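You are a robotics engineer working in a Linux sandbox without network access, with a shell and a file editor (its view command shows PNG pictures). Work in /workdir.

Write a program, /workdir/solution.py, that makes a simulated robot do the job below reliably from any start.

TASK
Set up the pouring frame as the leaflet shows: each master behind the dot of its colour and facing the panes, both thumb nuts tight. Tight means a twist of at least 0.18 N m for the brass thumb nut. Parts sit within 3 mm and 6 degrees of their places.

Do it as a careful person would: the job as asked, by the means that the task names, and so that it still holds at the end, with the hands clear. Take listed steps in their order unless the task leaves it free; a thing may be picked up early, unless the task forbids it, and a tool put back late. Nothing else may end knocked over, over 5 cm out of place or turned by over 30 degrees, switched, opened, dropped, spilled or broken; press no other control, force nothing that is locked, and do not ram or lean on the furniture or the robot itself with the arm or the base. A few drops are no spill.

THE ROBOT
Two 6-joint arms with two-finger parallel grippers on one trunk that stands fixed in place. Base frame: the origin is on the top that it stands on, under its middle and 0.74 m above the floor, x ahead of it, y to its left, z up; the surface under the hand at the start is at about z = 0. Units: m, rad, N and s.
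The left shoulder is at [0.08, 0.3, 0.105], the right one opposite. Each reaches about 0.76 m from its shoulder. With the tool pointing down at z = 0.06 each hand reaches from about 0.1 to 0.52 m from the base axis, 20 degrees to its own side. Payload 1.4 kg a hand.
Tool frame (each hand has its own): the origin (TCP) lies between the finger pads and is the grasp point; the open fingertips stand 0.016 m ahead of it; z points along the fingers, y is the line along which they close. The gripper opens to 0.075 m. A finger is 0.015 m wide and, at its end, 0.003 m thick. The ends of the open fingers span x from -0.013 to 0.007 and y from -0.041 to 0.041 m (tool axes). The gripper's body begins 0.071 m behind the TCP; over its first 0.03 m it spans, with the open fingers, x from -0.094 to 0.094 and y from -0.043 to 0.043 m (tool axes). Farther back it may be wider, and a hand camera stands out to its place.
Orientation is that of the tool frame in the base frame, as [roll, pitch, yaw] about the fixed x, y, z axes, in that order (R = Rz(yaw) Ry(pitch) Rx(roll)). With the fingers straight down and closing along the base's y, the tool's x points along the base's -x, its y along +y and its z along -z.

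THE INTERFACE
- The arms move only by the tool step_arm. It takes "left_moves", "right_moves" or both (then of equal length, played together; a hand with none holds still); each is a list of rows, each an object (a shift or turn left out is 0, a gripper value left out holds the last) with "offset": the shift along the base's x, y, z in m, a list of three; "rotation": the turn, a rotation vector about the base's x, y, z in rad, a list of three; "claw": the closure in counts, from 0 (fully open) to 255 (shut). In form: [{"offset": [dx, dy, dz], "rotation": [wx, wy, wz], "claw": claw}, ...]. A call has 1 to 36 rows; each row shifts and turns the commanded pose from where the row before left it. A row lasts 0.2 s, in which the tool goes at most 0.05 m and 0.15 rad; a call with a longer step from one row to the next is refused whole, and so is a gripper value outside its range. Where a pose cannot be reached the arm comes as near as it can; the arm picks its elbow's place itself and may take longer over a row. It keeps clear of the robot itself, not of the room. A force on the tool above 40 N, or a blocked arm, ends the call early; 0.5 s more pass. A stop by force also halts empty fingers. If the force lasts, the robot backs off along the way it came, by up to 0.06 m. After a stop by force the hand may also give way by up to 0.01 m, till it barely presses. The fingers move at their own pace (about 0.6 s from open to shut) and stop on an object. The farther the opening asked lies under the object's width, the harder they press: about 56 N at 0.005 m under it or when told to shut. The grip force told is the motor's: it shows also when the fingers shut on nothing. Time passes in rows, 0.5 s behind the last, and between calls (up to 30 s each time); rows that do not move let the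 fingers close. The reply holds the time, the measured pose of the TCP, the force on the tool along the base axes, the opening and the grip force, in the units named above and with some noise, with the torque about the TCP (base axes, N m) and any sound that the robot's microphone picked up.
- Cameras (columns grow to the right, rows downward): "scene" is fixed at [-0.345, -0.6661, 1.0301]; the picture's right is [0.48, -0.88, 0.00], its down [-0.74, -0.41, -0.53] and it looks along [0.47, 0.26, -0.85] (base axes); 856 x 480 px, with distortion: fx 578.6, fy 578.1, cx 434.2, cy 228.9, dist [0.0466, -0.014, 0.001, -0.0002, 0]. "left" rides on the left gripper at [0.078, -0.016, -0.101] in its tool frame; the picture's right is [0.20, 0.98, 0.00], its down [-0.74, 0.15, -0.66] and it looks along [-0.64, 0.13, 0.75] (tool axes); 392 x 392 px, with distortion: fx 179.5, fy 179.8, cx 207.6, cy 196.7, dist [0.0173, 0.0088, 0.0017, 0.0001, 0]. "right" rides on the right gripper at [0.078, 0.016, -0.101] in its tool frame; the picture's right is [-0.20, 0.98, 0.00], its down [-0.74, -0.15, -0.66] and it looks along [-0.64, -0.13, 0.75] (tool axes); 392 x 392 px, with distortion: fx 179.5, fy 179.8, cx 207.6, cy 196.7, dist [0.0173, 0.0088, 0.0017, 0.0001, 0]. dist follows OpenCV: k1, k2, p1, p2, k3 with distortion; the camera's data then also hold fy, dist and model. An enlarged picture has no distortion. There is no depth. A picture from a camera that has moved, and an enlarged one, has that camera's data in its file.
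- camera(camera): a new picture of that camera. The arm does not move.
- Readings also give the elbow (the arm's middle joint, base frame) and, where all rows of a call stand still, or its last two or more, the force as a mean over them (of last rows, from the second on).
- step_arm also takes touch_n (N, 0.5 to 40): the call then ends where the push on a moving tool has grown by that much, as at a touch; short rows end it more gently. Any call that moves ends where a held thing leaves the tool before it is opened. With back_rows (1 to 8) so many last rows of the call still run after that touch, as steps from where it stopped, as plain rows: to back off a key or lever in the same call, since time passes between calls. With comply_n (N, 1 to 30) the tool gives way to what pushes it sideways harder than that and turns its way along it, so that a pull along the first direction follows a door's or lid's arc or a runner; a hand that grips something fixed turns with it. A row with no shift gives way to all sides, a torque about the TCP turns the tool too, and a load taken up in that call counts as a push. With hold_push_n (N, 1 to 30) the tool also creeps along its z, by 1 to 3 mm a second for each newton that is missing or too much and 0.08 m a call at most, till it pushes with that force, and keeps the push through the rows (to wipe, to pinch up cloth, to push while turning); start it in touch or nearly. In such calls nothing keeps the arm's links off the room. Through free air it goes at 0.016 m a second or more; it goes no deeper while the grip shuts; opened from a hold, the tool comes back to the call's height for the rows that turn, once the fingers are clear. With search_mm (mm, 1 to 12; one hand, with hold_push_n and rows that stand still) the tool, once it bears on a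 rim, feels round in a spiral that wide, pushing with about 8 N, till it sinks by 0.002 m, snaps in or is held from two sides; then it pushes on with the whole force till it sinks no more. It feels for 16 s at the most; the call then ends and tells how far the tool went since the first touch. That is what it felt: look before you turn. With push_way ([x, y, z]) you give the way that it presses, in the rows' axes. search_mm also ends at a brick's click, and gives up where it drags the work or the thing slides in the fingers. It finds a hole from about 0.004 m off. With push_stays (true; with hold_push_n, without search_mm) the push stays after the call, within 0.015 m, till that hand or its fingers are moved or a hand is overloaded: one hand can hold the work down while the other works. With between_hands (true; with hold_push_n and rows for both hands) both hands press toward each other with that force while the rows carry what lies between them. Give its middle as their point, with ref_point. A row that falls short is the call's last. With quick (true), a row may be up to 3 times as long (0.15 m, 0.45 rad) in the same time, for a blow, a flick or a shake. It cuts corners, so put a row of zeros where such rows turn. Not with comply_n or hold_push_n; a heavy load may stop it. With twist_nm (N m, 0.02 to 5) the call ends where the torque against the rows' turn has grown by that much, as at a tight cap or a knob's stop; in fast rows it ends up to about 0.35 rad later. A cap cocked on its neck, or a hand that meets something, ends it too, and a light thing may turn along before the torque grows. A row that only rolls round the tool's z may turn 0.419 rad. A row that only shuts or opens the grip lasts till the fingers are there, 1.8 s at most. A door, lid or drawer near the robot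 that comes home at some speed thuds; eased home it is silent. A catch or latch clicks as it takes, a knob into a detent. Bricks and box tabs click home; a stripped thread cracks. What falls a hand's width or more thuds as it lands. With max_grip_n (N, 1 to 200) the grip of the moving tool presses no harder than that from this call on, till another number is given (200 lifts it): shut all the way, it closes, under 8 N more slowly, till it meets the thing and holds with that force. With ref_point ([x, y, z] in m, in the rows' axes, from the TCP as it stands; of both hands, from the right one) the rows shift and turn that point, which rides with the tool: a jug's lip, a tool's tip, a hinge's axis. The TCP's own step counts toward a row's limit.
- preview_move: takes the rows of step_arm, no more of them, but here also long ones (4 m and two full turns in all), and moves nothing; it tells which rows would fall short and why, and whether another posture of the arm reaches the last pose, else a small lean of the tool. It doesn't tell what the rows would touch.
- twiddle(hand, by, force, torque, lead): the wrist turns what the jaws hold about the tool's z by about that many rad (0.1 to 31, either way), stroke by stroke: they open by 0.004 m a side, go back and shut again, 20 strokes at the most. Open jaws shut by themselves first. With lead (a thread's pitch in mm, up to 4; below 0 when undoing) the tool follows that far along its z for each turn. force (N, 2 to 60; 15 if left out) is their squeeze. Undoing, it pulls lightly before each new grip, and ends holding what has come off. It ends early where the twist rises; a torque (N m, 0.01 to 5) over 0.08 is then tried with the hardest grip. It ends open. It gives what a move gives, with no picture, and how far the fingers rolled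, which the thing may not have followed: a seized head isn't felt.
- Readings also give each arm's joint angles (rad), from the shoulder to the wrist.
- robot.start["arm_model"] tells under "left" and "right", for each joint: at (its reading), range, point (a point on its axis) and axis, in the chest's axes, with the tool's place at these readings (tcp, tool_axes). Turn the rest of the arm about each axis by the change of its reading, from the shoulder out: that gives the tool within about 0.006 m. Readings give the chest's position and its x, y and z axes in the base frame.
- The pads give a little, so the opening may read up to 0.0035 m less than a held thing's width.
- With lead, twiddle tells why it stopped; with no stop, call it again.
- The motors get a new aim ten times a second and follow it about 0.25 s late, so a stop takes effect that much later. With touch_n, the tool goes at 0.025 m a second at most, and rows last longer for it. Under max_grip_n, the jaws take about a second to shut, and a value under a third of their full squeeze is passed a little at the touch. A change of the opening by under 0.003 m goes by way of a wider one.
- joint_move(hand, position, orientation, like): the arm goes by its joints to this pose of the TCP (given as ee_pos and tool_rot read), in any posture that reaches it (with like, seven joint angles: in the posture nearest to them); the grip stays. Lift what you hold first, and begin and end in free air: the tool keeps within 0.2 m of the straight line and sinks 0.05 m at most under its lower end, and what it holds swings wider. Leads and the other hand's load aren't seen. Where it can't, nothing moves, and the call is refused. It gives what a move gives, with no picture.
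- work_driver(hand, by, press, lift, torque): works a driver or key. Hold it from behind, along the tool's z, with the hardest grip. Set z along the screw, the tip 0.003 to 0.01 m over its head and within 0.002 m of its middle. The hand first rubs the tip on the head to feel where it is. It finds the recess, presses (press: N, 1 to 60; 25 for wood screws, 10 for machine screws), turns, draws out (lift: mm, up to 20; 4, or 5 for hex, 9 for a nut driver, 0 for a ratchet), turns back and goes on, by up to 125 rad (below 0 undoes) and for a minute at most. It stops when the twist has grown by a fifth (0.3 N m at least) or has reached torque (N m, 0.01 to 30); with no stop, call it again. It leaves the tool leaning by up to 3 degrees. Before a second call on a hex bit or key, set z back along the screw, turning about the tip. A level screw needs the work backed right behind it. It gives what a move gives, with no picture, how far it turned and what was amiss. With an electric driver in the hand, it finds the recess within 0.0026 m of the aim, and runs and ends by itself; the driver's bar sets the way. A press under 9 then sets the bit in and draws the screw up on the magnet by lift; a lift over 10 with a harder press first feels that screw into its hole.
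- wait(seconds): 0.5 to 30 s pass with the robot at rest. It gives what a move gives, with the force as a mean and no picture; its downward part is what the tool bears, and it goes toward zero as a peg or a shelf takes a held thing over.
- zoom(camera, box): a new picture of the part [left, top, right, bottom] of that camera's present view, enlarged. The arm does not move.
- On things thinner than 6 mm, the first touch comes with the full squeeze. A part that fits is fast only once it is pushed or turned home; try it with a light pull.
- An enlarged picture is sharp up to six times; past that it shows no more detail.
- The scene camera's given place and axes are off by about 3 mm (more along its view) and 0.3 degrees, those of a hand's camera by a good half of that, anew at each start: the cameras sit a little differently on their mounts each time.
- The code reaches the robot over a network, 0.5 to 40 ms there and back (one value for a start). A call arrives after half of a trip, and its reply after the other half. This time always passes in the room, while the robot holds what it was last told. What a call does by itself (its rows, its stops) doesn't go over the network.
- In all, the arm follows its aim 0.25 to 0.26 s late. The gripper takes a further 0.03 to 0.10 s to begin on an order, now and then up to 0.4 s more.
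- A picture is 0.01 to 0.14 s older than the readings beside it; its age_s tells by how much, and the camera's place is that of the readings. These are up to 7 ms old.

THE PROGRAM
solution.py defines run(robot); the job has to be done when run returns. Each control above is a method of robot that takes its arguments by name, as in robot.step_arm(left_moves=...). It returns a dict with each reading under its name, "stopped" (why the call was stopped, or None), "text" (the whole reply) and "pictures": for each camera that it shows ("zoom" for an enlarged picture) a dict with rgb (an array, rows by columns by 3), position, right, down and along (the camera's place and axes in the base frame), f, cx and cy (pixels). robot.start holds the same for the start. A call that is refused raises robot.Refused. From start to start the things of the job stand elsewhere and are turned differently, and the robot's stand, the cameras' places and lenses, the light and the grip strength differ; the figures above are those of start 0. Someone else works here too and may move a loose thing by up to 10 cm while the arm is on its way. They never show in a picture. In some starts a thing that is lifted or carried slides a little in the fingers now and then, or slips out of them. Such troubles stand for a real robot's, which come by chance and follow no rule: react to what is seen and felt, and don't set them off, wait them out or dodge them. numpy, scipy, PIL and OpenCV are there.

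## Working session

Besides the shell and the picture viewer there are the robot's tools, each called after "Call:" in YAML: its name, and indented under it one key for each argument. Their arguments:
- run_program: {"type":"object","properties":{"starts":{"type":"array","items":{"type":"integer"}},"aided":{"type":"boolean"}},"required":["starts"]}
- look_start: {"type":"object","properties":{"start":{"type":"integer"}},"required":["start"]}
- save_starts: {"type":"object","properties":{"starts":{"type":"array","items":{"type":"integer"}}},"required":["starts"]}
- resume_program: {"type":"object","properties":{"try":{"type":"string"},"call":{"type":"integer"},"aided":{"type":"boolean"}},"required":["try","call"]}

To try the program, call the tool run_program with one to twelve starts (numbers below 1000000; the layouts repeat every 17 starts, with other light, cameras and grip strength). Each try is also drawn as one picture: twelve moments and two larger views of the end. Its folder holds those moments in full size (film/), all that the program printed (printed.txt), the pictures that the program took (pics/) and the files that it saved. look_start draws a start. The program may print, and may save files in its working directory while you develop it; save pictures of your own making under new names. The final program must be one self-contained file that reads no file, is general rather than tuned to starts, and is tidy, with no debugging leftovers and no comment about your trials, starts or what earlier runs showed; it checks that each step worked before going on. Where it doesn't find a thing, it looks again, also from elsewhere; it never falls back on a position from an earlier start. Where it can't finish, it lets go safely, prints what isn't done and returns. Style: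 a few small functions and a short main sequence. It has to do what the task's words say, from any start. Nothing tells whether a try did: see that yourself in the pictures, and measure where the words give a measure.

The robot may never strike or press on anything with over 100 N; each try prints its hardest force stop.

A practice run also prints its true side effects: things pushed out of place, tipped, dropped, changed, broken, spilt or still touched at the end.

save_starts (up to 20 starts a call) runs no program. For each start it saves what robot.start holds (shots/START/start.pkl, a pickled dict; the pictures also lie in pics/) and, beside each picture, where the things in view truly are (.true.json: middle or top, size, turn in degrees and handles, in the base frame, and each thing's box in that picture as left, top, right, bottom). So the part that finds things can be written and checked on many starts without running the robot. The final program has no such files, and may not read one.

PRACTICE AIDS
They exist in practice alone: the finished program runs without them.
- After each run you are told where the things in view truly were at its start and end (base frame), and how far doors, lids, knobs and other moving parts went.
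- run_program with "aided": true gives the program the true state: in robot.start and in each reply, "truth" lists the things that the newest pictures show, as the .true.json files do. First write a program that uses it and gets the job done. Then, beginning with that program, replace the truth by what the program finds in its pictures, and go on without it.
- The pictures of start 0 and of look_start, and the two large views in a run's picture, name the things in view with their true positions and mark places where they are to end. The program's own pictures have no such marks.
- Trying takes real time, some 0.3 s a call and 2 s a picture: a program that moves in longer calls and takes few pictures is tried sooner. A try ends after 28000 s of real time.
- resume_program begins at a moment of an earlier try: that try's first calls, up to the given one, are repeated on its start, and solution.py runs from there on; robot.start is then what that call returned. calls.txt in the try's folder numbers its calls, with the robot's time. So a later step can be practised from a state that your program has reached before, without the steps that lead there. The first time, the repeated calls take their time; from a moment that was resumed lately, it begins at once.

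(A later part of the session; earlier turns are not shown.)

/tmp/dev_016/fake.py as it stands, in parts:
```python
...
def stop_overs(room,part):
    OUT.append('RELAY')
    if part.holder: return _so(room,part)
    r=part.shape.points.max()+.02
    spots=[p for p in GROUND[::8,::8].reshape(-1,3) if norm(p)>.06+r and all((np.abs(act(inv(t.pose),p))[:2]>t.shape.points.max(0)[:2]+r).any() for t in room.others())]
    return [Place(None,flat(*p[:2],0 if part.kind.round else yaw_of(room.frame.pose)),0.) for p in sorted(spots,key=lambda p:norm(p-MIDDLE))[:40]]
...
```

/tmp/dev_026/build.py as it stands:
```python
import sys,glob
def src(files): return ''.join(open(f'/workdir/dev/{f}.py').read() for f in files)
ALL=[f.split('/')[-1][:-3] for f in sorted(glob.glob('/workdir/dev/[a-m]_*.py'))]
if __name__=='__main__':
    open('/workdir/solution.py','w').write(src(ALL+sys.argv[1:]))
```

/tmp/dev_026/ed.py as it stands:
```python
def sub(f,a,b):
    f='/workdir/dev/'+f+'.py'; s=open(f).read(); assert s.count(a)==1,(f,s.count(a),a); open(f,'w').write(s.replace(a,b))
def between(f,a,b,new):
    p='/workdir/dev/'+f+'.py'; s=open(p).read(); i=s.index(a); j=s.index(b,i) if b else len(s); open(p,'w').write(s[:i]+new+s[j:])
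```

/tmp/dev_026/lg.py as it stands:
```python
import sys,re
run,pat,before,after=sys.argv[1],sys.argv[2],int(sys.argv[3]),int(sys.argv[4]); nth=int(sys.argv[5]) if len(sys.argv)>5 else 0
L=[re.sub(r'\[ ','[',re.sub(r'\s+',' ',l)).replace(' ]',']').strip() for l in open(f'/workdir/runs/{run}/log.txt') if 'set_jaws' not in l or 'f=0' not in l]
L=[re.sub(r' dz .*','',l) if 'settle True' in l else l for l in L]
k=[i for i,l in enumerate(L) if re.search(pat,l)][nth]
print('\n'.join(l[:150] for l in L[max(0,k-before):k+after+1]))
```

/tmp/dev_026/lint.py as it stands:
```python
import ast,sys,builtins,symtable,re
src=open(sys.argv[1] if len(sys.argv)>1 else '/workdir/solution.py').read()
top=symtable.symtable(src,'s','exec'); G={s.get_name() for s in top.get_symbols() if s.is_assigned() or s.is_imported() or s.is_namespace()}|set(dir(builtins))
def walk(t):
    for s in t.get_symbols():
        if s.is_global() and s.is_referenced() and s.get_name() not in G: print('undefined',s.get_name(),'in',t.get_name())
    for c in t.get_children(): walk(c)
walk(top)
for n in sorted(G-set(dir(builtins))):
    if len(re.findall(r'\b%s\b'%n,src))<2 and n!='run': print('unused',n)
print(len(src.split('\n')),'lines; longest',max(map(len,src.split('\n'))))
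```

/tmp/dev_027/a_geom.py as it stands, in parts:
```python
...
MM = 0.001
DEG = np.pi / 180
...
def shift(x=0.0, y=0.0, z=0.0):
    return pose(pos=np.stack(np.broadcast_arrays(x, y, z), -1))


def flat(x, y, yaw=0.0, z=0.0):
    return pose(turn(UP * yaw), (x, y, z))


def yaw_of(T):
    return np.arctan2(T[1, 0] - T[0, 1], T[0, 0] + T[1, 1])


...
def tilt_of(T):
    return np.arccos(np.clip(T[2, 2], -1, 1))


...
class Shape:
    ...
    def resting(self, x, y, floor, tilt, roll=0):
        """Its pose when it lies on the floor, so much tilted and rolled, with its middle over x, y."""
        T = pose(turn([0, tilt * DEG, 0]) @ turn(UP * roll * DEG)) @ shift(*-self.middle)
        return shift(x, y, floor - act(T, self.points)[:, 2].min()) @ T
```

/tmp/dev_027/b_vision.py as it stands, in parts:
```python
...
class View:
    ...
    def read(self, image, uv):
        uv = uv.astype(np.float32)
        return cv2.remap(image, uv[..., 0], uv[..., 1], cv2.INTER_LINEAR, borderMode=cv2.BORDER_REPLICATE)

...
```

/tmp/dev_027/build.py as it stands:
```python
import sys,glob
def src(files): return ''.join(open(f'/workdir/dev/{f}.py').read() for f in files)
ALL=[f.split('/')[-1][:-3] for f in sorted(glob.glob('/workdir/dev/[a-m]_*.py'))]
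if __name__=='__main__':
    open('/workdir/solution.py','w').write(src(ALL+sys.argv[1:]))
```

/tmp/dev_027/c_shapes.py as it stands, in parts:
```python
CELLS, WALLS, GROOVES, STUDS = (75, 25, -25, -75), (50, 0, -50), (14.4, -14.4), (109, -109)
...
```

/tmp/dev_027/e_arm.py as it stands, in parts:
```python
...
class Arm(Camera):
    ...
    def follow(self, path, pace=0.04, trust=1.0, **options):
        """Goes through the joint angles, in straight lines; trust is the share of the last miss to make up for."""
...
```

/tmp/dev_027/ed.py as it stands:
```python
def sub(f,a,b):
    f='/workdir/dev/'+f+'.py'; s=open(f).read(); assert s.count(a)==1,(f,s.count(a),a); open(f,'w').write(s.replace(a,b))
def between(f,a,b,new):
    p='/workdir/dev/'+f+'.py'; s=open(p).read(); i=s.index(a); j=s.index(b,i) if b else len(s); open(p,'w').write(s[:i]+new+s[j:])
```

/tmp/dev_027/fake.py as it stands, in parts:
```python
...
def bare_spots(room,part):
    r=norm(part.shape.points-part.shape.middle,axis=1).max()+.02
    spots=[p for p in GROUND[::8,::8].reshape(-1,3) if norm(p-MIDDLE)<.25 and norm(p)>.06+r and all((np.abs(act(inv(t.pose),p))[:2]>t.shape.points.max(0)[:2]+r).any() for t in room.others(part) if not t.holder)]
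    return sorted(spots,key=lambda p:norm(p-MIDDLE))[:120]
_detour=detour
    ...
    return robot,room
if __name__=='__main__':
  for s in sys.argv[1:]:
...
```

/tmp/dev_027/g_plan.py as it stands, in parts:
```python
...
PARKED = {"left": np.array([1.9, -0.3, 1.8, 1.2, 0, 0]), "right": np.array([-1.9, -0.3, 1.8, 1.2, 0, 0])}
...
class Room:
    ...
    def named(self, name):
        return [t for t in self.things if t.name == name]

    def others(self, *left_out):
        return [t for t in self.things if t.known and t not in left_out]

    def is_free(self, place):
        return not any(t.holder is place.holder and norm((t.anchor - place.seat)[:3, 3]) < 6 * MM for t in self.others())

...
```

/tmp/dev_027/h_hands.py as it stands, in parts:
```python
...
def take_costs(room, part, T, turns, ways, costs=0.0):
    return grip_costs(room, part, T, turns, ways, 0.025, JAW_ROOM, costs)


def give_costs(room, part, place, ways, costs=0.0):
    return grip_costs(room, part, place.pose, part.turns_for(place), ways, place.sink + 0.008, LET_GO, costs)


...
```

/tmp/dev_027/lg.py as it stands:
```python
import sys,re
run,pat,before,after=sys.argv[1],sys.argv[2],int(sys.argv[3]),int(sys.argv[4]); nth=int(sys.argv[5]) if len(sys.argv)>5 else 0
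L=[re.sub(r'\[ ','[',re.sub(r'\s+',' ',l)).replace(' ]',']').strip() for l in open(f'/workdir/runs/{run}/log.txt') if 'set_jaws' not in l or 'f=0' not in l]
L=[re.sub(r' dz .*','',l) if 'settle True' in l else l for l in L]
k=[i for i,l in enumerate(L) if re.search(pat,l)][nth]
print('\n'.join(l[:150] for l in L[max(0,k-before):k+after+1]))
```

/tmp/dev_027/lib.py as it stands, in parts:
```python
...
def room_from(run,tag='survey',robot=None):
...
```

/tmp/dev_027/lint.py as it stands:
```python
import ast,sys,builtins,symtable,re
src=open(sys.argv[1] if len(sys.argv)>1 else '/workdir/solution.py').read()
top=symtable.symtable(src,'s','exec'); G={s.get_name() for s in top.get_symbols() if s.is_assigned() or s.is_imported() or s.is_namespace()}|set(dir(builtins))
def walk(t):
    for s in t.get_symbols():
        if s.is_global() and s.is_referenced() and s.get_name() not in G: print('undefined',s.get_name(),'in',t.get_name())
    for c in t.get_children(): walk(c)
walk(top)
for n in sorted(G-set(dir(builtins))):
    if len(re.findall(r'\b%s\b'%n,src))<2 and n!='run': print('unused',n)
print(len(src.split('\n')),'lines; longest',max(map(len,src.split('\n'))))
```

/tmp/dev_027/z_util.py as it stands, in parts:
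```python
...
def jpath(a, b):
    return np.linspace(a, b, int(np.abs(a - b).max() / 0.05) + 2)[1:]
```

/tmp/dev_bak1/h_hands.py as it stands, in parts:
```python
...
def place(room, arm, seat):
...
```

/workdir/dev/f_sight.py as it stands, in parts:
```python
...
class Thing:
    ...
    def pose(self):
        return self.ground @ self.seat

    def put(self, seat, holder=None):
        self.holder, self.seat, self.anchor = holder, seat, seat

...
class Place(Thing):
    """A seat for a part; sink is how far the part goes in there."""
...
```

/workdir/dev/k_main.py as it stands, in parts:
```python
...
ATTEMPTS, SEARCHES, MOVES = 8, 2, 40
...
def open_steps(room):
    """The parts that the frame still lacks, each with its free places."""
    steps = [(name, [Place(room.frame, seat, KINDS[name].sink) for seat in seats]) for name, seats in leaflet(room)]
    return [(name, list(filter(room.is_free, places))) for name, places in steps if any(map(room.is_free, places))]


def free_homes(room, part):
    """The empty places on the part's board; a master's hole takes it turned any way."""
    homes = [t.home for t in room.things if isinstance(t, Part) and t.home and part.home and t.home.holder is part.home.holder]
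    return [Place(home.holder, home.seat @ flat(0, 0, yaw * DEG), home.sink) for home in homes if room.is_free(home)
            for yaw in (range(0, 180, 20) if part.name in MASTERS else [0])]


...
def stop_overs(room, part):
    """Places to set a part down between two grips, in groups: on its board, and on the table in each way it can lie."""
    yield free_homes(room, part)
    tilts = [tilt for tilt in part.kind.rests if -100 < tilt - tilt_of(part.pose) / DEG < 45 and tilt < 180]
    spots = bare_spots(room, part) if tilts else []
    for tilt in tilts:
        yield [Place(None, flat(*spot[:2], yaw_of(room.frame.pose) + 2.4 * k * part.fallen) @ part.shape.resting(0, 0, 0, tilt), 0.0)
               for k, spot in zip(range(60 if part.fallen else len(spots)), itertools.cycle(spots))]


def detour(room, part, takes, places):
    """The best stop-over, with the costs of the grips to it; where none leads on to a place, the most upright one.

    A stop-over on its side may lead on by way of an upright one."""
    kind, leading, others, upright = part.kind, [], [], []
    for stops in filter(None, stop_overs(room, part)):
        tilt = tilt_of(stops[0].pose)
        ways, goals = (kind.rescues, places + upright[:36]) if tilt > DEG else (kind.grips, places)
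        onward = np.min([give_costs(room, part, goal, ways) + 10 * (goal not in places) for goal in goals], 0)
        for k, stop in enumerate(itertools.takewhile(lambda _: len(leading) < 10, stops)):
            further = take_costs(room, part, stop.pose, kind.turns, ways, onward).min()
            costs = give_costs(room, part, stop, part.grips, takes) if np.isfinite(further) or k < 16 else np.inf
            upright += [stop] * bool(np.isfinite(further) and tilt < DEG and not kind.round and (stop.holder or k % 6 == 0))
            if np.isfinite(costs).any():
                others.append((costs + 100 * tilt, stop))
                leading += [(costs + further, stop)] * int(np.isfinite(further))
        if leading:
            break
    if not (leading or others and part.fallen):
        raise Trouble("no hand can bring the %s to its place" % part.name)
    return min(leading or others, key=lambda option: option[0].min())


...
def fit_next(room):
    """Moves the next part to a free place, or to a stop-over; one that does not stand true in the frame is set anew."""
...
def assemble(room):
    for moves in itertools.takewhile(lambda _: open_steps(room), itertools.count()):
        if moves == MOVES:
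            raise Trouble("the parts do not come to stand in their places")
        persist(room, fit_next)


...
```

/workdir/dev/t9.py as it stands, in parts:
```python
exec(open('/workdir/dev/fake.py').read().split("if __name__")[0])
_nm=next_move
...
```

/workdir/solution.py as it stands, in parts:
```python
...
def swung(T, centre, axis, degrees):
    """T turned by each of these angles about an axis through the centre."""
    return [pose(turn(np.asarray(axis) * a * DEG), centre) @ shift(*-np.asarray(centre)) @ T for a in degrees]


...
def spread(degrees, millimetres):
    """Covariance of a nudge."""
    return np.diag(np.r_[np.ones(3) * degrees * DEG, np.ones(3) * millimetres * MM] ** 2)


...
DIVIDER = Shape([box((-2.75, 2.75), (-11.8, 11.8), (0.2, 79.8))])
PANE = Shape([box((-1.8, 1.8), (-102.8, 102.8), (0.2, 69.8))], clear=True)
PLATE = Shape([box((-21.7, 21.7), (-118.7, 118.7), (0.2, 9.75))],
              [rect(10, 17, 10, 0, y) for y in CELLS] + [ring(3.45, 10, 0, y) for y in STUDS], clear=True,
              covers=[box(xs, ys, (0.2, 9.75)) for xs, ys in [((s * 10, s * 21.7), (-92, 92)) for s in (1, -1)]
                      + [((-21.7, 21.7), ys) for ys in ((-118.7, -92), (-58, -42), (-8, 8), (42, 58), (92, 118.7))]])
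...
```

```bash
cd /workdir; cat > dev/q2.py <<'E'
exec(open('/workdir/dev/fake.py').read().split("if __name__")[0])
room=room_from('027_start9',robot=Fake)
for a in room.arms: a.follow(jpath(a.q,PARKED[a.name]))
for p,y in zip(room.named('former'),CELLS): p.put(shift(0,y*MM,9*MM),room.frame)
s=room.named('silver')[0]
def detour(*a):
    c,st=_detour(*a); OUT.append('RELAY%.0f c%.0f %s'%(tilt_of(st.pose)/DEG,c.min(),st.pose[:2,3])); return c,st
for yaw in (0,90,180,270):
    s.put(flat(.195,-.037,yaw*DEG)@s.shape.resting(0,0,0,87)); s.met=1
    t0=time.time(); OUT.clear()
    for k in range(4):
        if s.holder is not room.frame: fit_next(room)
    print(yaw,OUT,time.time()-t0)
E
python3 dev/q2.py; python3 dev/lg.py 027_start9 'detour cost 169' 6 1; cat dev/g_plan.py | sed -n 1,130p
```

```text
0 ['RELAY87 c164 [ 0.16 -0.06]', 'si:R89!', 'RELAY87 c164 [ 0.16 -0.06]', 'si:R89!', 'RELAY87 c164 [ 0.16 -0.06]', 'si:R89!', 'RELAY87 c164 [ 0.16 -0.06]', 'si:R89!'] 9.649243593215942
90 ['RELAY87 c164 [ 0.24 -0.03]', 'si:L89!', 'RELAY87 c164 [ 0.21 -0.05]', 'si:R89!', 'RELAY87 c164 [ 0.21 -0.05]', 'si:R89!', 'RELAY87 c164 [ 0.21 -0.05]', 'si:R89!'] 10.136703729629517
180 ['RELAY87 c164 [ 0.21 -0.05]', 'si:R89!', 'RELAY87 c164 [ 0.21 -0.05]', 'si:R89!', 'RELAY87 c164 [ 0.21 -0.05]', 'si:R89!', 'RELAY87 c164 [ 0.21 -0.05]', 'si:R89!'] 9.336593627929688
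#275 left FORMER met 0.49 [0.1 0.8 -0.1 0.5 -0.4 -0.1] at [361. 9. 19.]
#276 left FRAME met 0.93 [0.1 -0. 0.1 -0.6 0.3 0.7] at [359. -15. 18.]
#277 left FORMER met 1.00 [0.3 0. 0.8 0.2 0.1 0.1] at [360. 9. 21.]
check_frame []
found silver 1.00 (array([438., -68., 9.]), 110)
look_again t 593.8
detour cost 169 tilt 87 at [186. -26. 3.]
== silver [0.46 -0.08 0.02] right lean 90 w 4 at [3. 0. 7.] t 614.3


# ---------------------------------------------------------------- keeping clear, choosing grips and routes

def padded(points, pad):
    return np.c_[points, np.broadcast_to(pad, len(points))]


def hand_points():
    """Points on one finger and on the rest of the hand, each with the room it needs."""
    finger = np.vstack([FINGER.blocks[0].skin(4 * MM), FINGER.blocks[1].skin(11 * MM)])
    body = [box((-94, 6), (-43, 43), (-62, -90)), np.r_[box([6], (-25, 25), (-78, -90)), box([94], (-28, 28), (-94, -120))]]
    return (padded(finger, np.clip(-0.06 * finger[:, 2], 0, None)),
            np.vstack([padded(Block(b).skin(16 * MM), 7 * MM) for b in body]
                      + [padded(box([-44], [0], (-110, -140)), 42 * MM)]))


FINGER_POINTS, BODY_POINTS = hand_points()
BODY_CORNERS = BODY_POINTS[ConvexHull(BODY_POINTS[:, :3]).vertices, :3]
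TABLE = box((-900, 900), (-1500, 1500), (-900, 0))
POLE = [box((-300, x), (-y, y), zs) for x, y, zs in ((57, 26, (0, 45)), (26, 57, (0, 45)), (44, 44, (0, 60)), (34, 40, (60, 105)),
                                                     (26, 85, (105, 200)), (-20, 200, (200, 600)))]
ARM_BASE = [box((-55, 55), (-55, 55), (0, 140)), box((-45, 45), (-110, 110), (0, 60))]
LINK, HAND = box((-75, 75), (-75, 75), (-20, 320)), box((-100, 100), (-50, 50), (-220, 16))
PARKED = {"left": np.array([1.9, -0.3, 1.8, 1.2, 0, 0]), "right": np.array([-1.9, -0.3, 1.8, 1.2, 0, 0])}
MARGIN, BRUSHING = 0.3 * MM, -4 * MM
CARRYING = np.array([(-0.1, 1.45, 1.2), (-0.4, 1.6, 1.3), (0.0, 1.2, 1.2), (-0.6, 1.6, 1.35)])
Way = collections.namedtuple("Way", "blocked cost roomy corners path gaps")


def box_gaps(points, pads, boxes):
    """For sets of points (N, P, 3): the least distance from each set to each box (pose, corners), up to 4 cm."""
    gaps = np.full((len(points), len(boxes)), 0.04)
    low, high = (points - pads[:, None]).min(1), (points + pads[:, None]).max(1)
    points = np.moveaxis(points, 2, 0).astype(np.float32)
    for k, (T, corners) in enumerate(boxes):
        extent = act(T, corners)
        near = ((low < extent.max(0) + 0.04) & (high > extent.min(0) - 0.04)).all(1)
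        if near.any():
            B = inv(T @ shift(*(corners.min(0) + corners.max(0)) / 2)).astype(np.float32)
            out = np.abs(np.tensordot(B[:3, :3], points[:, near], 1) + B[:3, 3, None, None])
            out -= np.ptp(corners, axis=0)[:, None, None] / 2
            gaps[near, k] = np.minimum((out.max(0) - pads).min(1), 0.04)
    return gaps


def arm_boxes(arm):
    """An arm's links and hand as boxes: it stays where it is while it holds something, and else it is parked."""
    q = arm.q if arm.load else PARKED[arm.name]
    links = [pose(turn(UP * q[0]) @ turn([0, pitch, 0]), place) for pitch, place in zip((q[1], q[1] + q[2] - CRANK), forward(q)[1])]
    return [(arm.truth.stand @ T, LINK) for T in links] + [(arm.truth.tool(q), HAND)]


class Room:
    """The things found so far, and what else the arms must keep clear of."""

    def __init__(self, robot):
        self.scene, self.arms = Camera(robot, "scene"), [Arm(robot, name) for name in BASES]
        self.frame = Thing("frame", FRAME)
        self.things = [self.frame] + [Thing(name, shape) for name, shape in BOARDS.items()]
        self.things += [Part(name) for name in KINDS for _ in range(COUNTS.get(name, 1))]
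        for name, slots, z in (("divider", DIVIDER_SLOTS, 4), ("pane", PANE_SLOTS, 5)):
            for part, x in zip(self.named(name), slots):
                part.lodge(shift(x * MM, 0, z * MM), self.named(name + " board")[0])
        for name, y in zip(MASTERS, MASTER_HOLES):
            self.named(name)[0].lodge(shift(24.2 * MM, y * MM, 5 * MM), self.named("master board")[0])
        self.back, self.dots, self.green, self.attempt = 0.44, [], 0.0, 0

    @property
    def margin(self):
        """The room that a hand needs; later attempts at a step make do with less."""
        return MARGIN - np.clip(self.attempt - 1, 0, 4) * 0.8 * MM

    def named(self, name):
        return [t for t in self.things if t.name == name]

    def others(self, *left_out):
        return [t for t in self.things if t.known and t not in left_out]

    def is_free(self, place):
        return not any(t.holder is place.holder and norm((t.anchor - place.seat)[:3, 3]) < 6 * MM for t in self.others())

    def slabs_under(self, point, margin):
        """Those of the frame, the boards and the loose plate that lie at that place."""
        return [t for t in self.others() if t.name in SLAB_TINTS and t.holder is None
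                and (np.abs(act(inv(t.pose), point))[:2] < t.shape.points.max(0)[:2] + margin).all()]

    def floors(self, point):
        """The heights on which something may lie at that place."""
        return [0.0] + [t.shape.solids[0].points[:, 2].max() for t in self.slabs_under(point, 8 * MM)]

    def riders(self, thing):
        """The dividers or panes that stand in a board; they count to its outline."""
        return [t for t in self.things if t.holder is thing and thing.name == t.name + " board"]

    def screens(self, thing, T=None):
        """The shapes and poses of the known things that may hide this one, were it at T."""
        return [(t.shape, T @ t.seat if t.holder is thing and T is not None else t.pose)
                for t in self.others(thing, *self.riders(thing)) if t.sure or t.holder is thing]

    def other_arm(self, arm):
        return self.arms[1 - self.arms.index(arm)]

    def nearest_arm(self, point):
        return min(self.arms, key=lambda arm: norm(point - BASES[arm.name]))

    def gaps(self, arm, q, width, load=None, left_out=None):
        """For joint angles (N, 6): the arm's distances to all things, and how far it reaches behind the work."""
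        jaws = [(FINGER_POINTS + (0, width / 2, 0, 0)) * (1, s, 1, 1) for s in (1, -1)]
        cloud = np.vstack(jaws + [BODY_POINTS] + ([] if load is None else [padded(act(load.seat, load.shape.skin), 0)]))
        joints = act(arm.truth.stand, forward(q)[1])
        points = np.concatenate([act(arm.truth.tool(q), cloud[:, :3]), np.swapaxes(joints[1:], 0, 1)], 1)
        pads = np.r_[cloud[:, 3], 0.055, 0.05, 0.045]
        boxes = [(a.truth.stand, corners) for a in self.arms for corners in ARM_BASE] + arm_boxes(self.other_arm(arm))
        boxes += [(np.eye(4), corners) for corners in POLE + [TABLE]]
        boxes += [(t.pose, corners) for t in self.others(arm.load, left_out) for corners in t.shape.boxes]
        upper, hand = (joints[1] - joints[0])[:, None], points[:, :-3:7] - joints[0][:, None]
        along = np.clip((hand * upper).sum(2, keepdims=True) / UPPER_ARM ** 2, 0, 1)
        own = (norm(hand - along * upper, axis=2) - pads[:-3:7]).min(1) - 0.045
        behind = (points[..., 0] + pads - 0.25 * points[..., 2]).max(1) - self.back
        # The robot guards its own body by its readings, not by where the hand truly is.
        read = box_gaps(act(forward(q)[0], BODY_POINTS[:, :3]), BODY_POINTS[:, 3] + 3 * MM, [(np.eye(4), c) for c in ARM_BASE])
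        return np.c_[np.minimum(own, read.min(1)), box_gaps(points, pads, boxes)], behind

    def costs(self, arm, poses, rise, width, part, margin):
        """How awkward it is to stand at each tool pose and to rise from there; infinite where the margin is lacking."""
        T = poses.reshape(-1, 4, 4)
        cost, low = np.full(len(T), np.inf), act(T, BODY_CORNERS)[..., 2].min(1)
        tips = act(T, box((-5.5, 6.2), (-width / 2 / MM, width / 2 / MM), [15.5]))[..., 2].min(1)
        ok = np.flatnonzero((low > 0) & (tips > margin) & (T[:, 2, 2] < 0))Traceback (most recent call last):
  File "/workdir/dev/q2.py", line 12, in <module>
    if s.holder is not room.frame: fit_next(room)
                                   ~~~~~~~~^^^^^^
  File "<string>", line 1816, in fit_next
  File "<string>", line 1797, in next_move
  File "/workdir/dev/q2.py", line 7, in detour
    c,st=_detour(*a); OUT.append('RELAY%.0f c%.0f %s'%(tilt_of(st.pose)/DEG,c.min(),st.pose[:2,3])); return c,st
         ~~~~~~~^^^^
  File "<string>", line 1781, in detour
Trouble: no hand can bring the silver to its place
```

```bash
cd /workdir; sed -n 130,173p dev/g_plan.py; cat > dev/q2.py <<'E'
exec(open('/workdir/dev/fake.py').read().split("if __name__")[0])
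room=room_from('027_start9',robot=Fake)
for a in room.arms: a.follow(jpath(a.q,PARKED[a.name]))
for p,y in zip(room.named('former'),CELLS): p.put(shift(0,y*MM,9*MM),room.frame)
s=room.named('silver')[0]; s.put(flat(.195,-.037,0)@s.shape.resting(0,0,0,87)); s.met=1
pl=open_steps(room)[0][1]; W=s.kind.rescues
def show(c): return [sorted({(int(round(np.degrees(np.arccos(-W[g][0][2,2])))),int(W[g][1]*1e3)) for g in np.flatnonzero(np.isfinite(r))}) for r in c]
homes,stops=list(stop_overs(room,s))
print('frame',show(give_costs(room,s,pl[0],W)))
for h in homes: print('home',[[x for x in r if x[0]>40] for r in show(give_costs(room,s,h,W))])
print('table',show(np.min([take_costs(room,s,x.pose,s.kind.turns,W) for x in stops],0)))
E
python3 dev/q2.py
```

```text
        ok = np.flatnonzero((low > 0) & (tips > margin) & (T[:, 2, 2] < 0))
        q = arm.truth.joints(T[ok])
        spare = np.minimum(leeway(q), leeway(arm.truth.joints(shift(z=rise) @ T[ok]))) - 0.05
        within = np.flatnonzero(spare > max(20 * min(margin, 0), -0.04))
        for k in (within[first:first + 300] for first in range(0, len(within), 300)):
            gaps, behind = self.gaps(arm, q[k], width, left_out=part)
            cost[ok[k]] = (np.where(gaps > margin, 8 * np.exp(-gaps / (2.5 * MM)), np.inf).sum(1)
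                           + 8 * np.exp(-gaps[:, :8 + len(POLE)].min(1) / (6 * MM))
                           + 3 * np.exp(-spare[k] / 0.07) + np.logaddexp(0, behind / (8 * MM))
                           + np.logaddexp(0, (0.05 - low[ok[k]]) / (10 * MM)))
        for mishap in arm.mishaps:
            cost[ok] += 12 * np.exp(-norm((q - mishap) * (3, 3, 3, 2, 2, 0.7), axis=1) ** 2)
        return cost.reshape(poses.shape[:-2])

    def clear_above(self, arm, T, least, width):
        """Joint angles straight above T, at least that high, where the hand and its load are well clear."""
        heights = least + np.arange(12) * 0.01
        q = arm.truth.joints(shift(z=heights) @ T)
        gaps = self.gaps(arm, q, width, arm.load)[0].min(1)
        merit = np.minimum(gaps, 0.025) - 0.05 * heights
        return q[np.where(np.minimum.accumulate(leeway(q)) > 0.05, merit, -1 - heights).argmax()]

    def way(self, arm, corners):
        """A way through these joint angles; it is blocked where it goes into something deeper than its ends do."""
        path = np.vstack([corners[0]] + [np.linspace(a, b, int(norm((b - a) * (2, 2, 2, 1, 1, 1)) / 0.07) + 2)[1:]
                                         for a, b in zip(corners, corners[1:])])
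        gaps, behind = self.gaps(arm, path, arm.width, arm.load)
        gaps, ends = gaps.min(1), gaps[[0, -1]].min()
        risk = 10 * np.exp(-gaps / (5 * MM)) + 0.3 * np.logaddexp(0, behind / (8 * MM)) + 0.02
        return Way(gaps.min() < min(0, ends - 1 * MM), risk.sum(), gaps.min() > min(0.02, ends - 2 * MM), corners, path, gaps)

    def route(self, arm, goal):
        """A clear way to the goal, lifted towards a carrying posture as needed, and the pace for each of its points."""
        ends, rng = np.array([arm.q, goal]), np.random.default_rng(0)
        best = self.way(arm, ends[[0, 0, 1, 1]])
        for share, posture in itertools.product((0.3, 0.6, 1), CARRYING) if best.gaps.min() < 0.03 else ():
            lifted = ends + share * (np.c_[ends[:, 0], [posture] * 2, (0, 0), ends[:, 5]] - ends)
            best = min(best, self.way(arm, [arm.q, *lifted, goal]), key=lambda way: (way.blocked, way.cost))
        for _ in itertools.takewhile(lambda _: best.blocked or not best.roomy, range(60)):
            varied = np.clip(best.corners[1:3] + rng.normal(0, 0.2, (2, 6)) * (rng.random((2, 6)) < 0.4), LOWEST + 0.1, HIGHEST - 0.1)
            best = min(best, self.way(arm, [arm.q, *varied, goal]), key=lambda way: (way.blocked, way.cost))
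        if best.blocked:
            raise Trouble("no clear way for the %s arm" % arm.name)
        return best.path[1:], np.clip(best.gaps[1:], 0.008, 0.04)
frame [[(0, 8), (7, 8), (15, 8), (22, 8)], [(15, 8), (22, 8), (30, 8), (38, 8), (45, 8), (52, 8)]]
home [[(52, 8)], [(45, 8), (52, 8)]]
home [[], [(45, 8), (52, 8)]]
home [[], [(45, 23)]]
home [[(60, 23)], []]
home [[(52, 23)], [(45, 23)]]
home [[], [(45, 23), (52, 23)]]
home [[], [(45, 8)]]
home [[], [(45, 8), (52, 8)]]
home [[], []]
table [[(45, 23), (52, 23), (60, 4), (60, 23), (67, 23), (71, 23), (75, 4), (75, 23), (80, 23), (82, 23), (90, 4), (90, 23), (97, 23), (100, 23), (105, 4), (105, 23), (109, 23), (113, 23), (120, 4), (120, 23), (128, 23), (135, 23)], [(45, 23), (52, 23), (60, 4), (60, 23), (67, 23), (71, 23), (75, 4), (75, 23), (80, 23), (82, 23), (90, 4), (90, 23), (97, 23), (100, 23), (105, 4), (105, 23), (109, 23), (113, 23), (120, 4), (120, 23), (128, 23), (135, 23)]]
```

```bash
cd /workdir; python3 - <<'E'
import sys; sys.path.insert(0,'/workdir/dev')
from ed import *
sub('g_plan','''    def is_free(self, place):
        return not any(t.holder is place.holder and norm((t.anchor - place.seat)[:3, 3]) < 6 * MM for t in self.others())''','''    def is_free(self, place, *left_out):
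        return not any(t.holder is place.holder and norm((t.anchor - place.seat)[:3, 3]) < 6 * MM for t in self.others(*left_out))''')
sub('g_plan','self.back, self.dots, self.green, self.attempt = 0.44, [], 0.0, 0','self.back, self.dots, self.green, self.attempt, self.moves = 0.44, [], 0.0, 0, 0')
sub('k_main','if room.is_free(home)\n','if room.is_free(home, part)\n')
sub('k_main','''            further = take_costs(room, part, stop.pose, kind.turns, ways, onward).min()
''','''            further = take_costs(room, part, stop.pose, kind.turns, ways, onward).min()
            further = min(further, 60) if stop.holder and part.fallen else further
''')
sub('k_main','''    A stop-over on its side may lead on by way of an upright one."""''','''    A stop-over on its side may lead on by way of an upright one, and one on the board by turning the part there."""''')
sub('k_main','''        yield [Place(None, flat(*spot[:2], yaw_of(room.frame.pose) + 2.4 * k * part.fallen) @ part.shape.resting(0, 0, 0, tilt), 0.0)
               for k, spot in zip(range(60 if part.fallen else len(spots)), itertools.cycle(spots))]''','''        yield [Place(None, flat(*spot[:2], heading) @ part.shape.resting(0, 0, 0, tilt), 0.0)
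               for heading, spot in zip(headings, itertools.cycle(spots))]''')
sub('k_main','''    spots = bare_spots(room, part) if tilts else []
''','''    spots = bare_spots(room, part) if tilts else []
    headings = 2.4 * np.arange(60) + room.moves if part.fallen else [yaw_of(room.frame.pose)] * len(spots)
''')
sub('k_main','''    for moves in itertools.takewhile(lambda _: open_steps(room), itertools.count()):
        if moves == MOVES:''','''    for room.moves in itertools.takewhile(lambda _: open_steps(room), itertools.count()):
        if room.moves == MOVES:''')
E
cat > dev/q2.py <<'E'
exec(open('/workdir/dev/fake.py').read().split("if __name__")[0])
room=room_from('027_start9',robot=Fake)
for a in room.arms: a.follow(jpath(a.q,PARKED[a.name]))
for p,y in zip(room.named('former'),CELLS): p.put(shift(0,y*MM,9*MM),room.frame)
s=room.named('silver')[0]
def detour(*a):
    c,st=_detour(*a); OUT.append('RELAY%.0f c%.0f %s'%(tilt_of(st.pose)/DEG,c.min(),st.pose[:2,3])); return c,st
for yaw in (0,90,180,270):
    s.put(flat(.195,-.037,yaw*DEG)@s.shape.resting(0,0,0,87)); s.met=1
    t0=time.time(); OUT.clear()
    for k in range(5):
        try:
            if s.holder is not room.frame: fit_next(room)
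        except Trouble as e: OUT.append(str(e)); room.attempt+=1
    print(yaw,OUT,time.time()-t0)
E
python3 dev/q2.py; cat dev/fuzz.py | head -60 | cut -c1-200
```

```text
0 ['RELAY87 c44 [ 0.2  -0.04]', 'si:L89!', 'RELAY0 c82 [ 0.26 -0.34]', 'si:R52!', 'RELAY0 c2 [ 0.26 -0.34]', 'si:R0', 'si:R29'] 6.312467098236084
90 ['RELAY87 c45 [ 0.22 -0.14]', 'si:L82!', 'RELAY0 c83 [ 0.26 -0.34]', 'si:R52!', 'RELAY0 c2 [ 0.26 -0.34]', 'si:R0', 'si:R29'] 5.053083658218384
180 ['RELAY87 c44 [ 0.2  -0.04]', 'si:R89!', 'RELAY0 c82 [ 0.26 -0.34]', 'si:R52!', 'RELAY0 c2 [ 0.26 -0.34]', 'si:R0', 'si:R29'] 5.028227806091309
270 ['RELAY87 c44 [ 0.2  -0.04]', 'si:L89!', 'RELAY0 c82 [ 0.26 -0.34]', 'si:R52!', 'RELAY0 c2 [ 0.26 -0.34]', 'si:R0', 'si:R29'] 5.5642991065979
# runs the real control logic against a perfect robot and a dice-throwing matcher, to shake out Python errors
src0=open('/workdir/dev/fake.py').read()
exec(src0.split("def sight(")[0]); exec('def world'+src0.split("def world")[1].split("if __name__")[0])
import traceback,collections
PIC=None; CALLS=collections.Counter()
def zoom(s,camera,box):
    assert box[2]>box[0] and box[3]>box[1] and min(box)>=0, box
    return {'pictures':{'zoom':s.start['pictures'][camera]}}
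Fake.zoom=zoom
_sa=Fake.step_arm
def step_arm(s,**k):
    r=_sa(s,**k)
    if 'twist_nm' in k and R.random()<.6: r['stopped']='torque'; 
    for a in ROOM.arms:
        if a.load and R.random()<(P/2 if a.load.name in ('former','gold','copper') else P/12): s.r[a.name+'_gripper_width']=r[a.name+'_gripper_width']=0.
    return r
Fake.step_arm=step_arm
def match(camera,shape,guesses,doubt,reach=0.,screens=(),views=None):
    views=views or [camera.view(act(guesses[0],shape.points),reach+4*MM)]
    assert doubt.shape==(6,6); [s.points for s,T in screens]
    g=guesses[0] if len(guesses)<9 else guesses[len(guesses)//6]
    return nudge(g,R.normal(0,1,6)*np.r_[[.0005]*3,[.0001]*3]), inv(spread(.2,.5)), np.float64(.92 if R.random()>P else R.uniform(.2,.7))
def scan(room,camera,wanted):
    for t in wanted:
        if not t.sure and R.random()<.6:
            if isinstance(t,Part):
                if not t.kind.rests: continue
                for _ in range(200):
                    p=MIDDLE+R.normal(0,.1,3)*(1,1,0); T=flat(*p[:2],R.uniform(0,7))@t.shape.resting(0,0,0,R.choice([x for x in t.kind.rests if 0<x<110] or [0]))
                    if box_gaps(act(T,t.shape.skin)[None],np.zeros(len(t.shape.skin)),[(o.pose,c) for o in room.others(t) for c in o.shape.boxes]).min()>.015 and norm(p)>.12: break
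                t.put(T)
            t.met=.9
def table_tints(view,eye): return np.zeros(view.rgb.shape,np.float32)+np.float32(TABLE_TINT)
def from_above(*a): return np.ones(GROUND.shape[:2],np.float32)
_pick=pick
def pick(room,arm,part,grip): arm.robot.hold=grip[1]; _pick(room,arm,part,grip)
_lower=lower
def lower(*a): return _lower(*a) and R.random()>3*P
_tg=tighten
def tighten(room,nut): room.scene.robot.hold=.026; _tg(room,nut)
def wake(arm): arm.follow(jpath(arm.q,PARKED[arm.name]))
def get_bearings(room): pass
def survey(room): pass
def stroke(arm,nut,tools,pace,twist,_s=stroke): r=_s(arm,nut,tools,pace,twist); return r and .1
for n in 'check_former watch_load examine check_frame is_in_a_haunt detour bare_spots set_down height_error is_seen_from_above find tighten'.split():
    def wrap(n=n,f=globals()[n]):
        def g(*a,**k): CALLS[n]+=1; return f(*a,**k)
        return g
    globals()[n]=wrap()
Calibration.refit=lambda s: None
_Room=Room
for k in map(int,sys.argv[2:]):
    R=np.random.default_rng(k); P=float(sys.argv[1]); Room=_Room
    robot,ROOM=world([0,1,3,4,5,6,7,8,9,10,11,12,14,15,16][k%15]); Room=lambda r: ROOM
    for n,seats in list(leaflet(ROOM))[:[0,1,5,6,7][k%5]]:
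        for p,seat in zip(ROOM.named(n),seats): p.put(seat,ROOM.frame)
    MOVES=4; t=time.time(); print('--- seed',k,flush=True)
    try: run(robot)
    except Exception: traceback.print_exc(limit=-4)
    print(dict(CALLS),'%.0fs'%(time.time()-t),flush=True)
```

```bash
cd /workdir; python3 dev/sl2.py | grep "SLIP\|^[0-9]*$" | sed 's/slid\[[^]]*\] | //g' | cut -c1-130; python3 dev/build.py; python3 dev/lint.py; timeout 250 python3 -u dev/fuzz.py 0.1 1 2 3 4 2>&1 | cut -c1-200 | grep -v "^Trying"
```

```text
016:32 15 plate OUT row 9 after:put_in frame [ 0.  0. 86.] | SLIP t+7 move | SLIP t+8 empty_hands | SLIP t+9 empty_hands
017:2 2 former SLIP t+10 move | OUT row 1 after:TRUTH brass sprue former [0.
017:35 4 former OUT row 15 after:put_in frame [ 0. 75.  9.] | SLIP t+8 move
017:5 15 nut OUT row 8 after:put_in frame [  0.  109.  10 | SLIP t+6 move
019:34 5 former SLIP t+4 pick | OUT row 1 after:TRUTH brass sprue former [0.
019:48 15 divider OUT row 30 after:put_in frame [  0. -50.   6. | SLIP t+11 move
023:60 15 plate OUT row 7 after:put_in frame [ 0.  0. 86.] | SLIP t+6 move
023:63 13 pane OUT row 1 after:put_in frame [14.4  0.  16.  | SLIP t+5 move
023:71 17 nut err[4, 4, -1] | OUT row 10 after:put_in frame [   0.  -109.   | SLIP t+7 move
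026:76 15 plate OUT row 2 after:set_jaws 0.0 -> 43.3 f=58 | SLIP t+4 pick
026:79 16 plate OUT row 10 after:put_in frame [ 0.  0. 86.] | SLIP t+6 move
027:12 2 divider OUT row 2 after:locate_load divider true-bel | SLIP t+6 settle
027:4 6 gold OUT row 2 after:put_in frame [ 0. 25. 22.] | SLIP t+5 move
1306
1896 lines; longest 144
--- seed 1
Traceback (most recent call last):
  File "<string>", line 1819, in fit_next
  File "/workdir/dev/fuzz.py", line 36, in pick
    def pick(room,arm,part,grip): arm.robot.hold=grip[1]; _pick(room,arm,part,grip)
                                                          ~~~~~^^^^^^^^^^^^^^^^^^^^
  File "<string>", line 1181, in pick
  File "<string>", line 894, in locate_load
TypeError: can't multiply sequence by non-int of type 'numpy.bool'
{} 0s
--- seed 2
Traceback (most recent call last):
  File "<string>", line 1819, in fit_next
  File "/workdir/dev/fuzz.py", line 36, in pick
    def pick(room,arm,part,grip): arm.robot.hold=grip[1]; _pick(room,arm,part,grip)
                                                          ~~~~~^^^^^^^^^^^^^^^^^^^^
  File "<string>", line 1181, in pick
  File "<string>", line 894, in locate_load
TypeError: can't multiply sequence by non-int of type 'numpy.bool'
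{} 0s
--- seed 3
Traceback (most recent call last):
  File "<string>", line 1819, in fit_next
  File "/workdir/dev/fuzz.py", line 36, in pick
    def pick(room,arm,part,grip): arm.robot.hold=grip[1]; _pick(room,arm,part,grip)
                                                          ~~~~~^^^^^^^^^^^^^^^^^^^^
  File "<string>", line 1181, in pick
  File "<string>", line 894, in locate_load
TypeError: can't multiply sequence by non-int of type 'numpy.bool'
{} 0s
--- seed 4
Traceback (most recent call last):
  File "<string>", line 1819, in fit_next
  File "/workdir/dev/fuzz.py", line 36, in pick
    def pick(room,arm,part,grip): arm.robot.hold=grip[1]; _pick(room,arm,part,grip)
                                                          ~~~~~^^^^^^^^^^^^^^^^^^^^
  File "<string>", line 1181, in pick
  File "<string>", line 894, in locate_load
TypeError: can't multiply sequence by non-int of type 'numpy.bool'
{} 0s
```

```bash
cd /workdir; python3 - <<'E'
import sys; sys.path.insert(0,'/workdir/dev')
from ed import *
between('f_sight','    creeps = [shift','        slid, _, better','''    searches = []
    if part.shape in (DIVIDER, PLATE):
        searches.append(([shift(*d * MM * pinch[:3, 2]) @ guess for d in (3, 6, 9, 12)], 0, 0))
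    if 0 < met < 0.5 and part.shape is not PANE:
        swings = swung(guess, pinch[:3, 3], pinch[:3, 1], (0, -4, 4, -8, 8, -13, 13))
        searches.append((swings, spread((0.7, 6, 0.5), (5, 0.4, 5)), 10 * MM))
    for guesses, doubt, reach in searches:
''')
E
python3 dev/build.py; python3 dev/lint.py; (timeout 250 python3 -u dev/fuzz.py 0.1 1 2 3 4 > /tmp/a.txt 2>&1 & timeout 250 python3 -u dev/fuzz.py 0.1 5 6 7 9 11 > /tmp/b.txt 2>&1; wait); cat /tmp/a.txt /tmp/b.txt | cut -c1-200 | grep -v "^Trying"; grep -n "\] \* \|\* \[" solution.py | cut -c1-170
```

```text
1900 lines; longest 144
--- seed 1
Stopped, as the parts do not come to stand in their places. Not done: 1 x divider, 2 x pane, 1 x plate, 2 x nut, tightening the nuts.
{'is_in_a_haunt': 2, 'is_seen_from_above': 2, 'find': 1, 'watch_load': 1, 'set_down': 1} 12s
--- seed 2
Stopped, as the parts do not come to stand in their places. Not done: 1 x pane, 1 x plate, 2 x nut, tightening the nuts.
{'is_in_a_haunt': 2, 'is_seen_from_above': 2, 'find': 1, 'watch_load': 2, 'set_down': 2} 7s
--- seed 3
The pouring frame is set up.
{'is_in_a_haunt': 3, 'is_seen_from_above': 4, 'find': 1, 'watch_load': 4, 'set_down': 3, 'tighten': 2, 'height_error': 2} 13s
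--- seed 4
Stopped, as a nut is not found. Not done: 1 x nut, tightening the nuts.
{'is_in_a_haunt': 5, 'is_seen_from_above': 5, 'find': 3, 'watch_load': 4, 'set_down': 4, 'tighten': 2, 'height_error': 2, 'examine': 35} 86s
--- seed 5
Stopped, as the parts do not come to stand in their places. Not done: 1 x copper, 1 x teal, 3 x divider, 2 x pane, 1 x plate, 2 x nut, tightening the nuts.
{'is_in_a_haunt': 2, 'is_seen_from_above': 2, 'set_down': 1} 17s
--- seed 6
Stopped, as a former is not found. Not done: 1 x former, 1 x copper, 1 x teal, 3 x divider, 2 x pane, 1 x plate, 2 x nut, tightening the nuts.
{'is_in_a_haunt': 7, 'is_seen_from_above': 9, 'set_down': 2, 'check_former': 1, 'find': 4, 'examine': 74, 'check_frame': 2} 145s
--- seed 7
Stopped, as the parts do not come to stand in their places. Not done: 1 x pane, 1 x plate, 2 x nut, tightening the nuts.
{'is_in_a_haunt': 7, 'is_seen_from_above': 10, 'set_down': 3, 'check_former': 1, 'find': 4, 'examine': 74, 'check_frame': 2, 'watch_load': 2} 3s
--- seed 9
The pouring frame is set up.
{'is_in_a_haunt': 7, 'is_seen_from_above': 10, 'set_down': 4, 'check_former': 1, 'find': 4, 'examine': 74, 'check_frame': 2, 'watch_load': 2, 'detour': 4, 'bare_spots': 4, 'tighten': 2, 'height_error'
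--- seed 11
Stopped, as the parts do not come to stand in their places. Not done: 2 x pane, 1 x plate, 2 x nut, tightening the nuts.
{'is_in_a_haunt': 11, 'is_seen_from_above': 14, 'set_down': 5, 'check_former': 2, 'find': 8, 'examine': 74, 'check_frame': 2, 'watch_load': 8, 'detour': 4, 'bare_spots': 4, 'tighten': 2, 'height_error
105:    return np.c_[np.array(corners, float), np.full(len(corners), z)] * MM
123:    return np.c_[np.broadcast_to(x, len(points)), points] * MM
149:        return E[(a != b) | (a & b & ((E[:, 6:9] * E[:, 10:13]).sum(1) < 0.5)), :6]
237:        points = E[k, :3] + ((t - ends[k]) / length[k])[:, None] * along
246:        return points, uv, d[:, ::-1] * [1, -1] / (norm(d, axis=1)[:, None] + 1e-12)
251:        line = uv[:, None] + t[None, :, None] * normals[:, None]
252:        beside = (normals[:, ::-1] * [1, -1])[:, None]
260:        return np.where(found, t[k[1]] + 0.25 * (before[k] - after[k]) / bend, 0), here[k] * found
266:    g = np.c_[directions, -(directions * Q[:, :2]).sum(1) / Q[:, 2]] * (view.f / Q[:, 2:]) @ C[:3, :3]
312:                matches.append((view, points, uv + along[:, None] * normals, normals, np.clip(strength / 0.03, 0, 1)))
356:    lobes = [np.r_[np.c_[6.4 + 6.5 * np.sin(a), 32.3 + 6.5 * np.cos(a)], [(1.1, 18)]] * (s, 1) for s in (1, -1)]
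384:OPEN_FINGERS = Shape(lines=[FINGER_EDGE, FINGER_EDGE * [1, -1, 1]])
415:    rescues += [way for a in (50, -50) for way in all_round(23, waist, (a, 0, 0), STEEP)] * (name != "teal")
485:    normal = np.cos(pitch)[..., None] * out - np.sin(pitch)[..., None] * up
646:        t = np.linspace(0, 1, int(ends[-1] * 1.25) + 2)
666:        self.mishaps += [self.truth.joints(T)] * (not arrived)
854:    guesses = [guess] + [part.pose] * part.rescued + swung(guess, guess[:3, 3], guess[:3, 1], (-7, 7)) * on_board
1081:            lifted = ends + share * (np.c_[ends[:, 0], [posture] * 2, (0, 0), ends[:, 5]] - ends)
1227:    across = (turned @ inv(part.seat))[:3, 1] * (MM, MM, 0)
1664:    change = shift(BASES["left"][0]) @ inv(flat(*(left + right)[:2] / 2, np.arctan2(*(left - right)[:2] * (-1, 1))))
1761:    headings = 2.4 * np.arange(60) + room.moves if part.fallen else [yaw_of(room.frame.pose)] * len(spots)
1780:            upright += [stop] * bool(np.isfinite(further) and tilt < DEG and not kind.round and (stop.holder or k % 6 == 0))
1783:                leading += [(costs + further, stop)] * int(np.isfinite(further))
1897:        lacking = ["%d x %s" % (len(places), name) for name, places in open_steps(room)] + ["master colours"] * (not room.dots)
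```

```bash
cd /workdir; sed -n 1,24p solution.py; grep -n "#" solution.py | cut -c1-170; grep -n -i "truth\b" solution.py | head -8 | cut -c1-140; grep -n -i "open(\|pickle\|print(\|import \|start [0-9]\|debug\|earlier\|trial" solution.py | cut -c1-150; cat dev/lint.py
```

```text
"""Sets up the pouring frame: formers, masters, dividers, panes, top plate and thumb nuts."""
import collections
import copy
import itertools

import cv2
import numpy as np
from numpy.linalg import inv, norm
from scipy.optimize import least_squares, linear_sum_assignment
from scipy.spatial import ConvexHull
from scipy.spatial.transform import Rotation

MM = 0.001
DEG = np.pi / 180
UP = np.array([0.0, 0.0, 1.0])


class Trouble(Exception):
    """A step did not work; the text says why."""


class Missing(Trouble):
    """A search has not found a thing."""

26:# ---------------------------------------------------------------- poses
98:# ---------------------------------------------------------------- shapes (built from mm)
197:# ---------------------------------------------------------------- pictures
387:# ---------------------------------------------------------------- how each kind of part is handled
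427:        # A round part can be taken a little askew, as it comes straight between the pads; a former drops into its hole so.
453:# ---------------------------------------------------------------- the arm's geometry, from its own base
547:# ---------------------------------------------------------------- cameras and arms
680:# ---------------------------------------------------------------- looking
918:# ---------------------------------------------------------------- keeping clear, choosing grips and routes
1036:        # The robot guards its own body by its readings, not by where the hand truly is.
1091:# ---------------------------------------------------------------- picking and placing
1259:# ---------------------------------------------------------------- turning the nuts
1313:# ---------------------------------------------------------------- finding things
1717:# ---------------------------------------------------------------- the job
597:        self.truth, self.mount, self.load, self.mishaps = Calibration(BASES[name]), MOUNTS[name], None, []
603:        return self.truth.tool(self.q)
611:        count = len(self.truth.sightings)
655:        return self.follow(self.truth.joints(T), pace, trust, **options)
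666:        self.mishaps += [self.truth.joints(T)] * (not arrived)
824:        arm.truth.learn(arm.q, tool, seen_from(thing.anchor, tool, inv(info + inv(spread(20, 100))) + astray))
966:    return [(arm.truth.stand @ T, LINK) for T in links] + [(arm.truth.tool(q), HAND)]
1026:        joints = act(arm.truth.stand, forward(q)[1])
2:import collections
3:import copy
4:import itertools
6:import cv2
7:import numpy as np
8:from numpy.linalg import inv, norm
9:from scipy.optimize import least_squares, linear_sum_assignment
10:from scipy.spatial import ConvexHull
11:from scipy.spatial.transform import Rotation
793:    trials = [slide_into_place(views[0], shape, starts, reach, doubt)] if reach else zip(starts, starts)
794:    fits = [fit_edges(views, shape, C, expected, doubt) for expected, C in trials]
797:        fits.append(fit_edges(views, shape, C, trials[0][0], doubt))
1854:            print("Trying again, as %s." % trouble)
1882:            print("The hands could not be cleared as planned, as %s." % trouble)
1895:        print("The pouring frame is set up.")
1898:        print("Stopped, as %s. Not done: %s." % (trouble, ", ".join(lacking + ["tightening the nuts"])))
import ast,sys,builtins,symtable,re
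src=open(sys.argv[1] if len(sys.argv)>1 else '/workdir/solution.py').read()
top=symtable.symtable(src,'s','exec'); G={s.get_name() for s in top.get_symbols() if s.is_assigned() or s.is_imported() or s.is_namespace()}|set(dir(builtins))
def walk(t):
    for s in t.get_symbols():
        if s.is_global() and s.is_referenced() and s.get_name() not in G: print('undefined',s.get_name(),'in',t.get_name())
    for c in t.get_children(): walk(c)
walk(top)
for n in sorted(G-set(dir(builtins))):
    if len(re.findall(r'\b%s\b'%n,src))<2 and n!='run': print('unused',n)
print(len(src.split('\n')),'lines; longest',max(map(len,src.split('\n'))))
```

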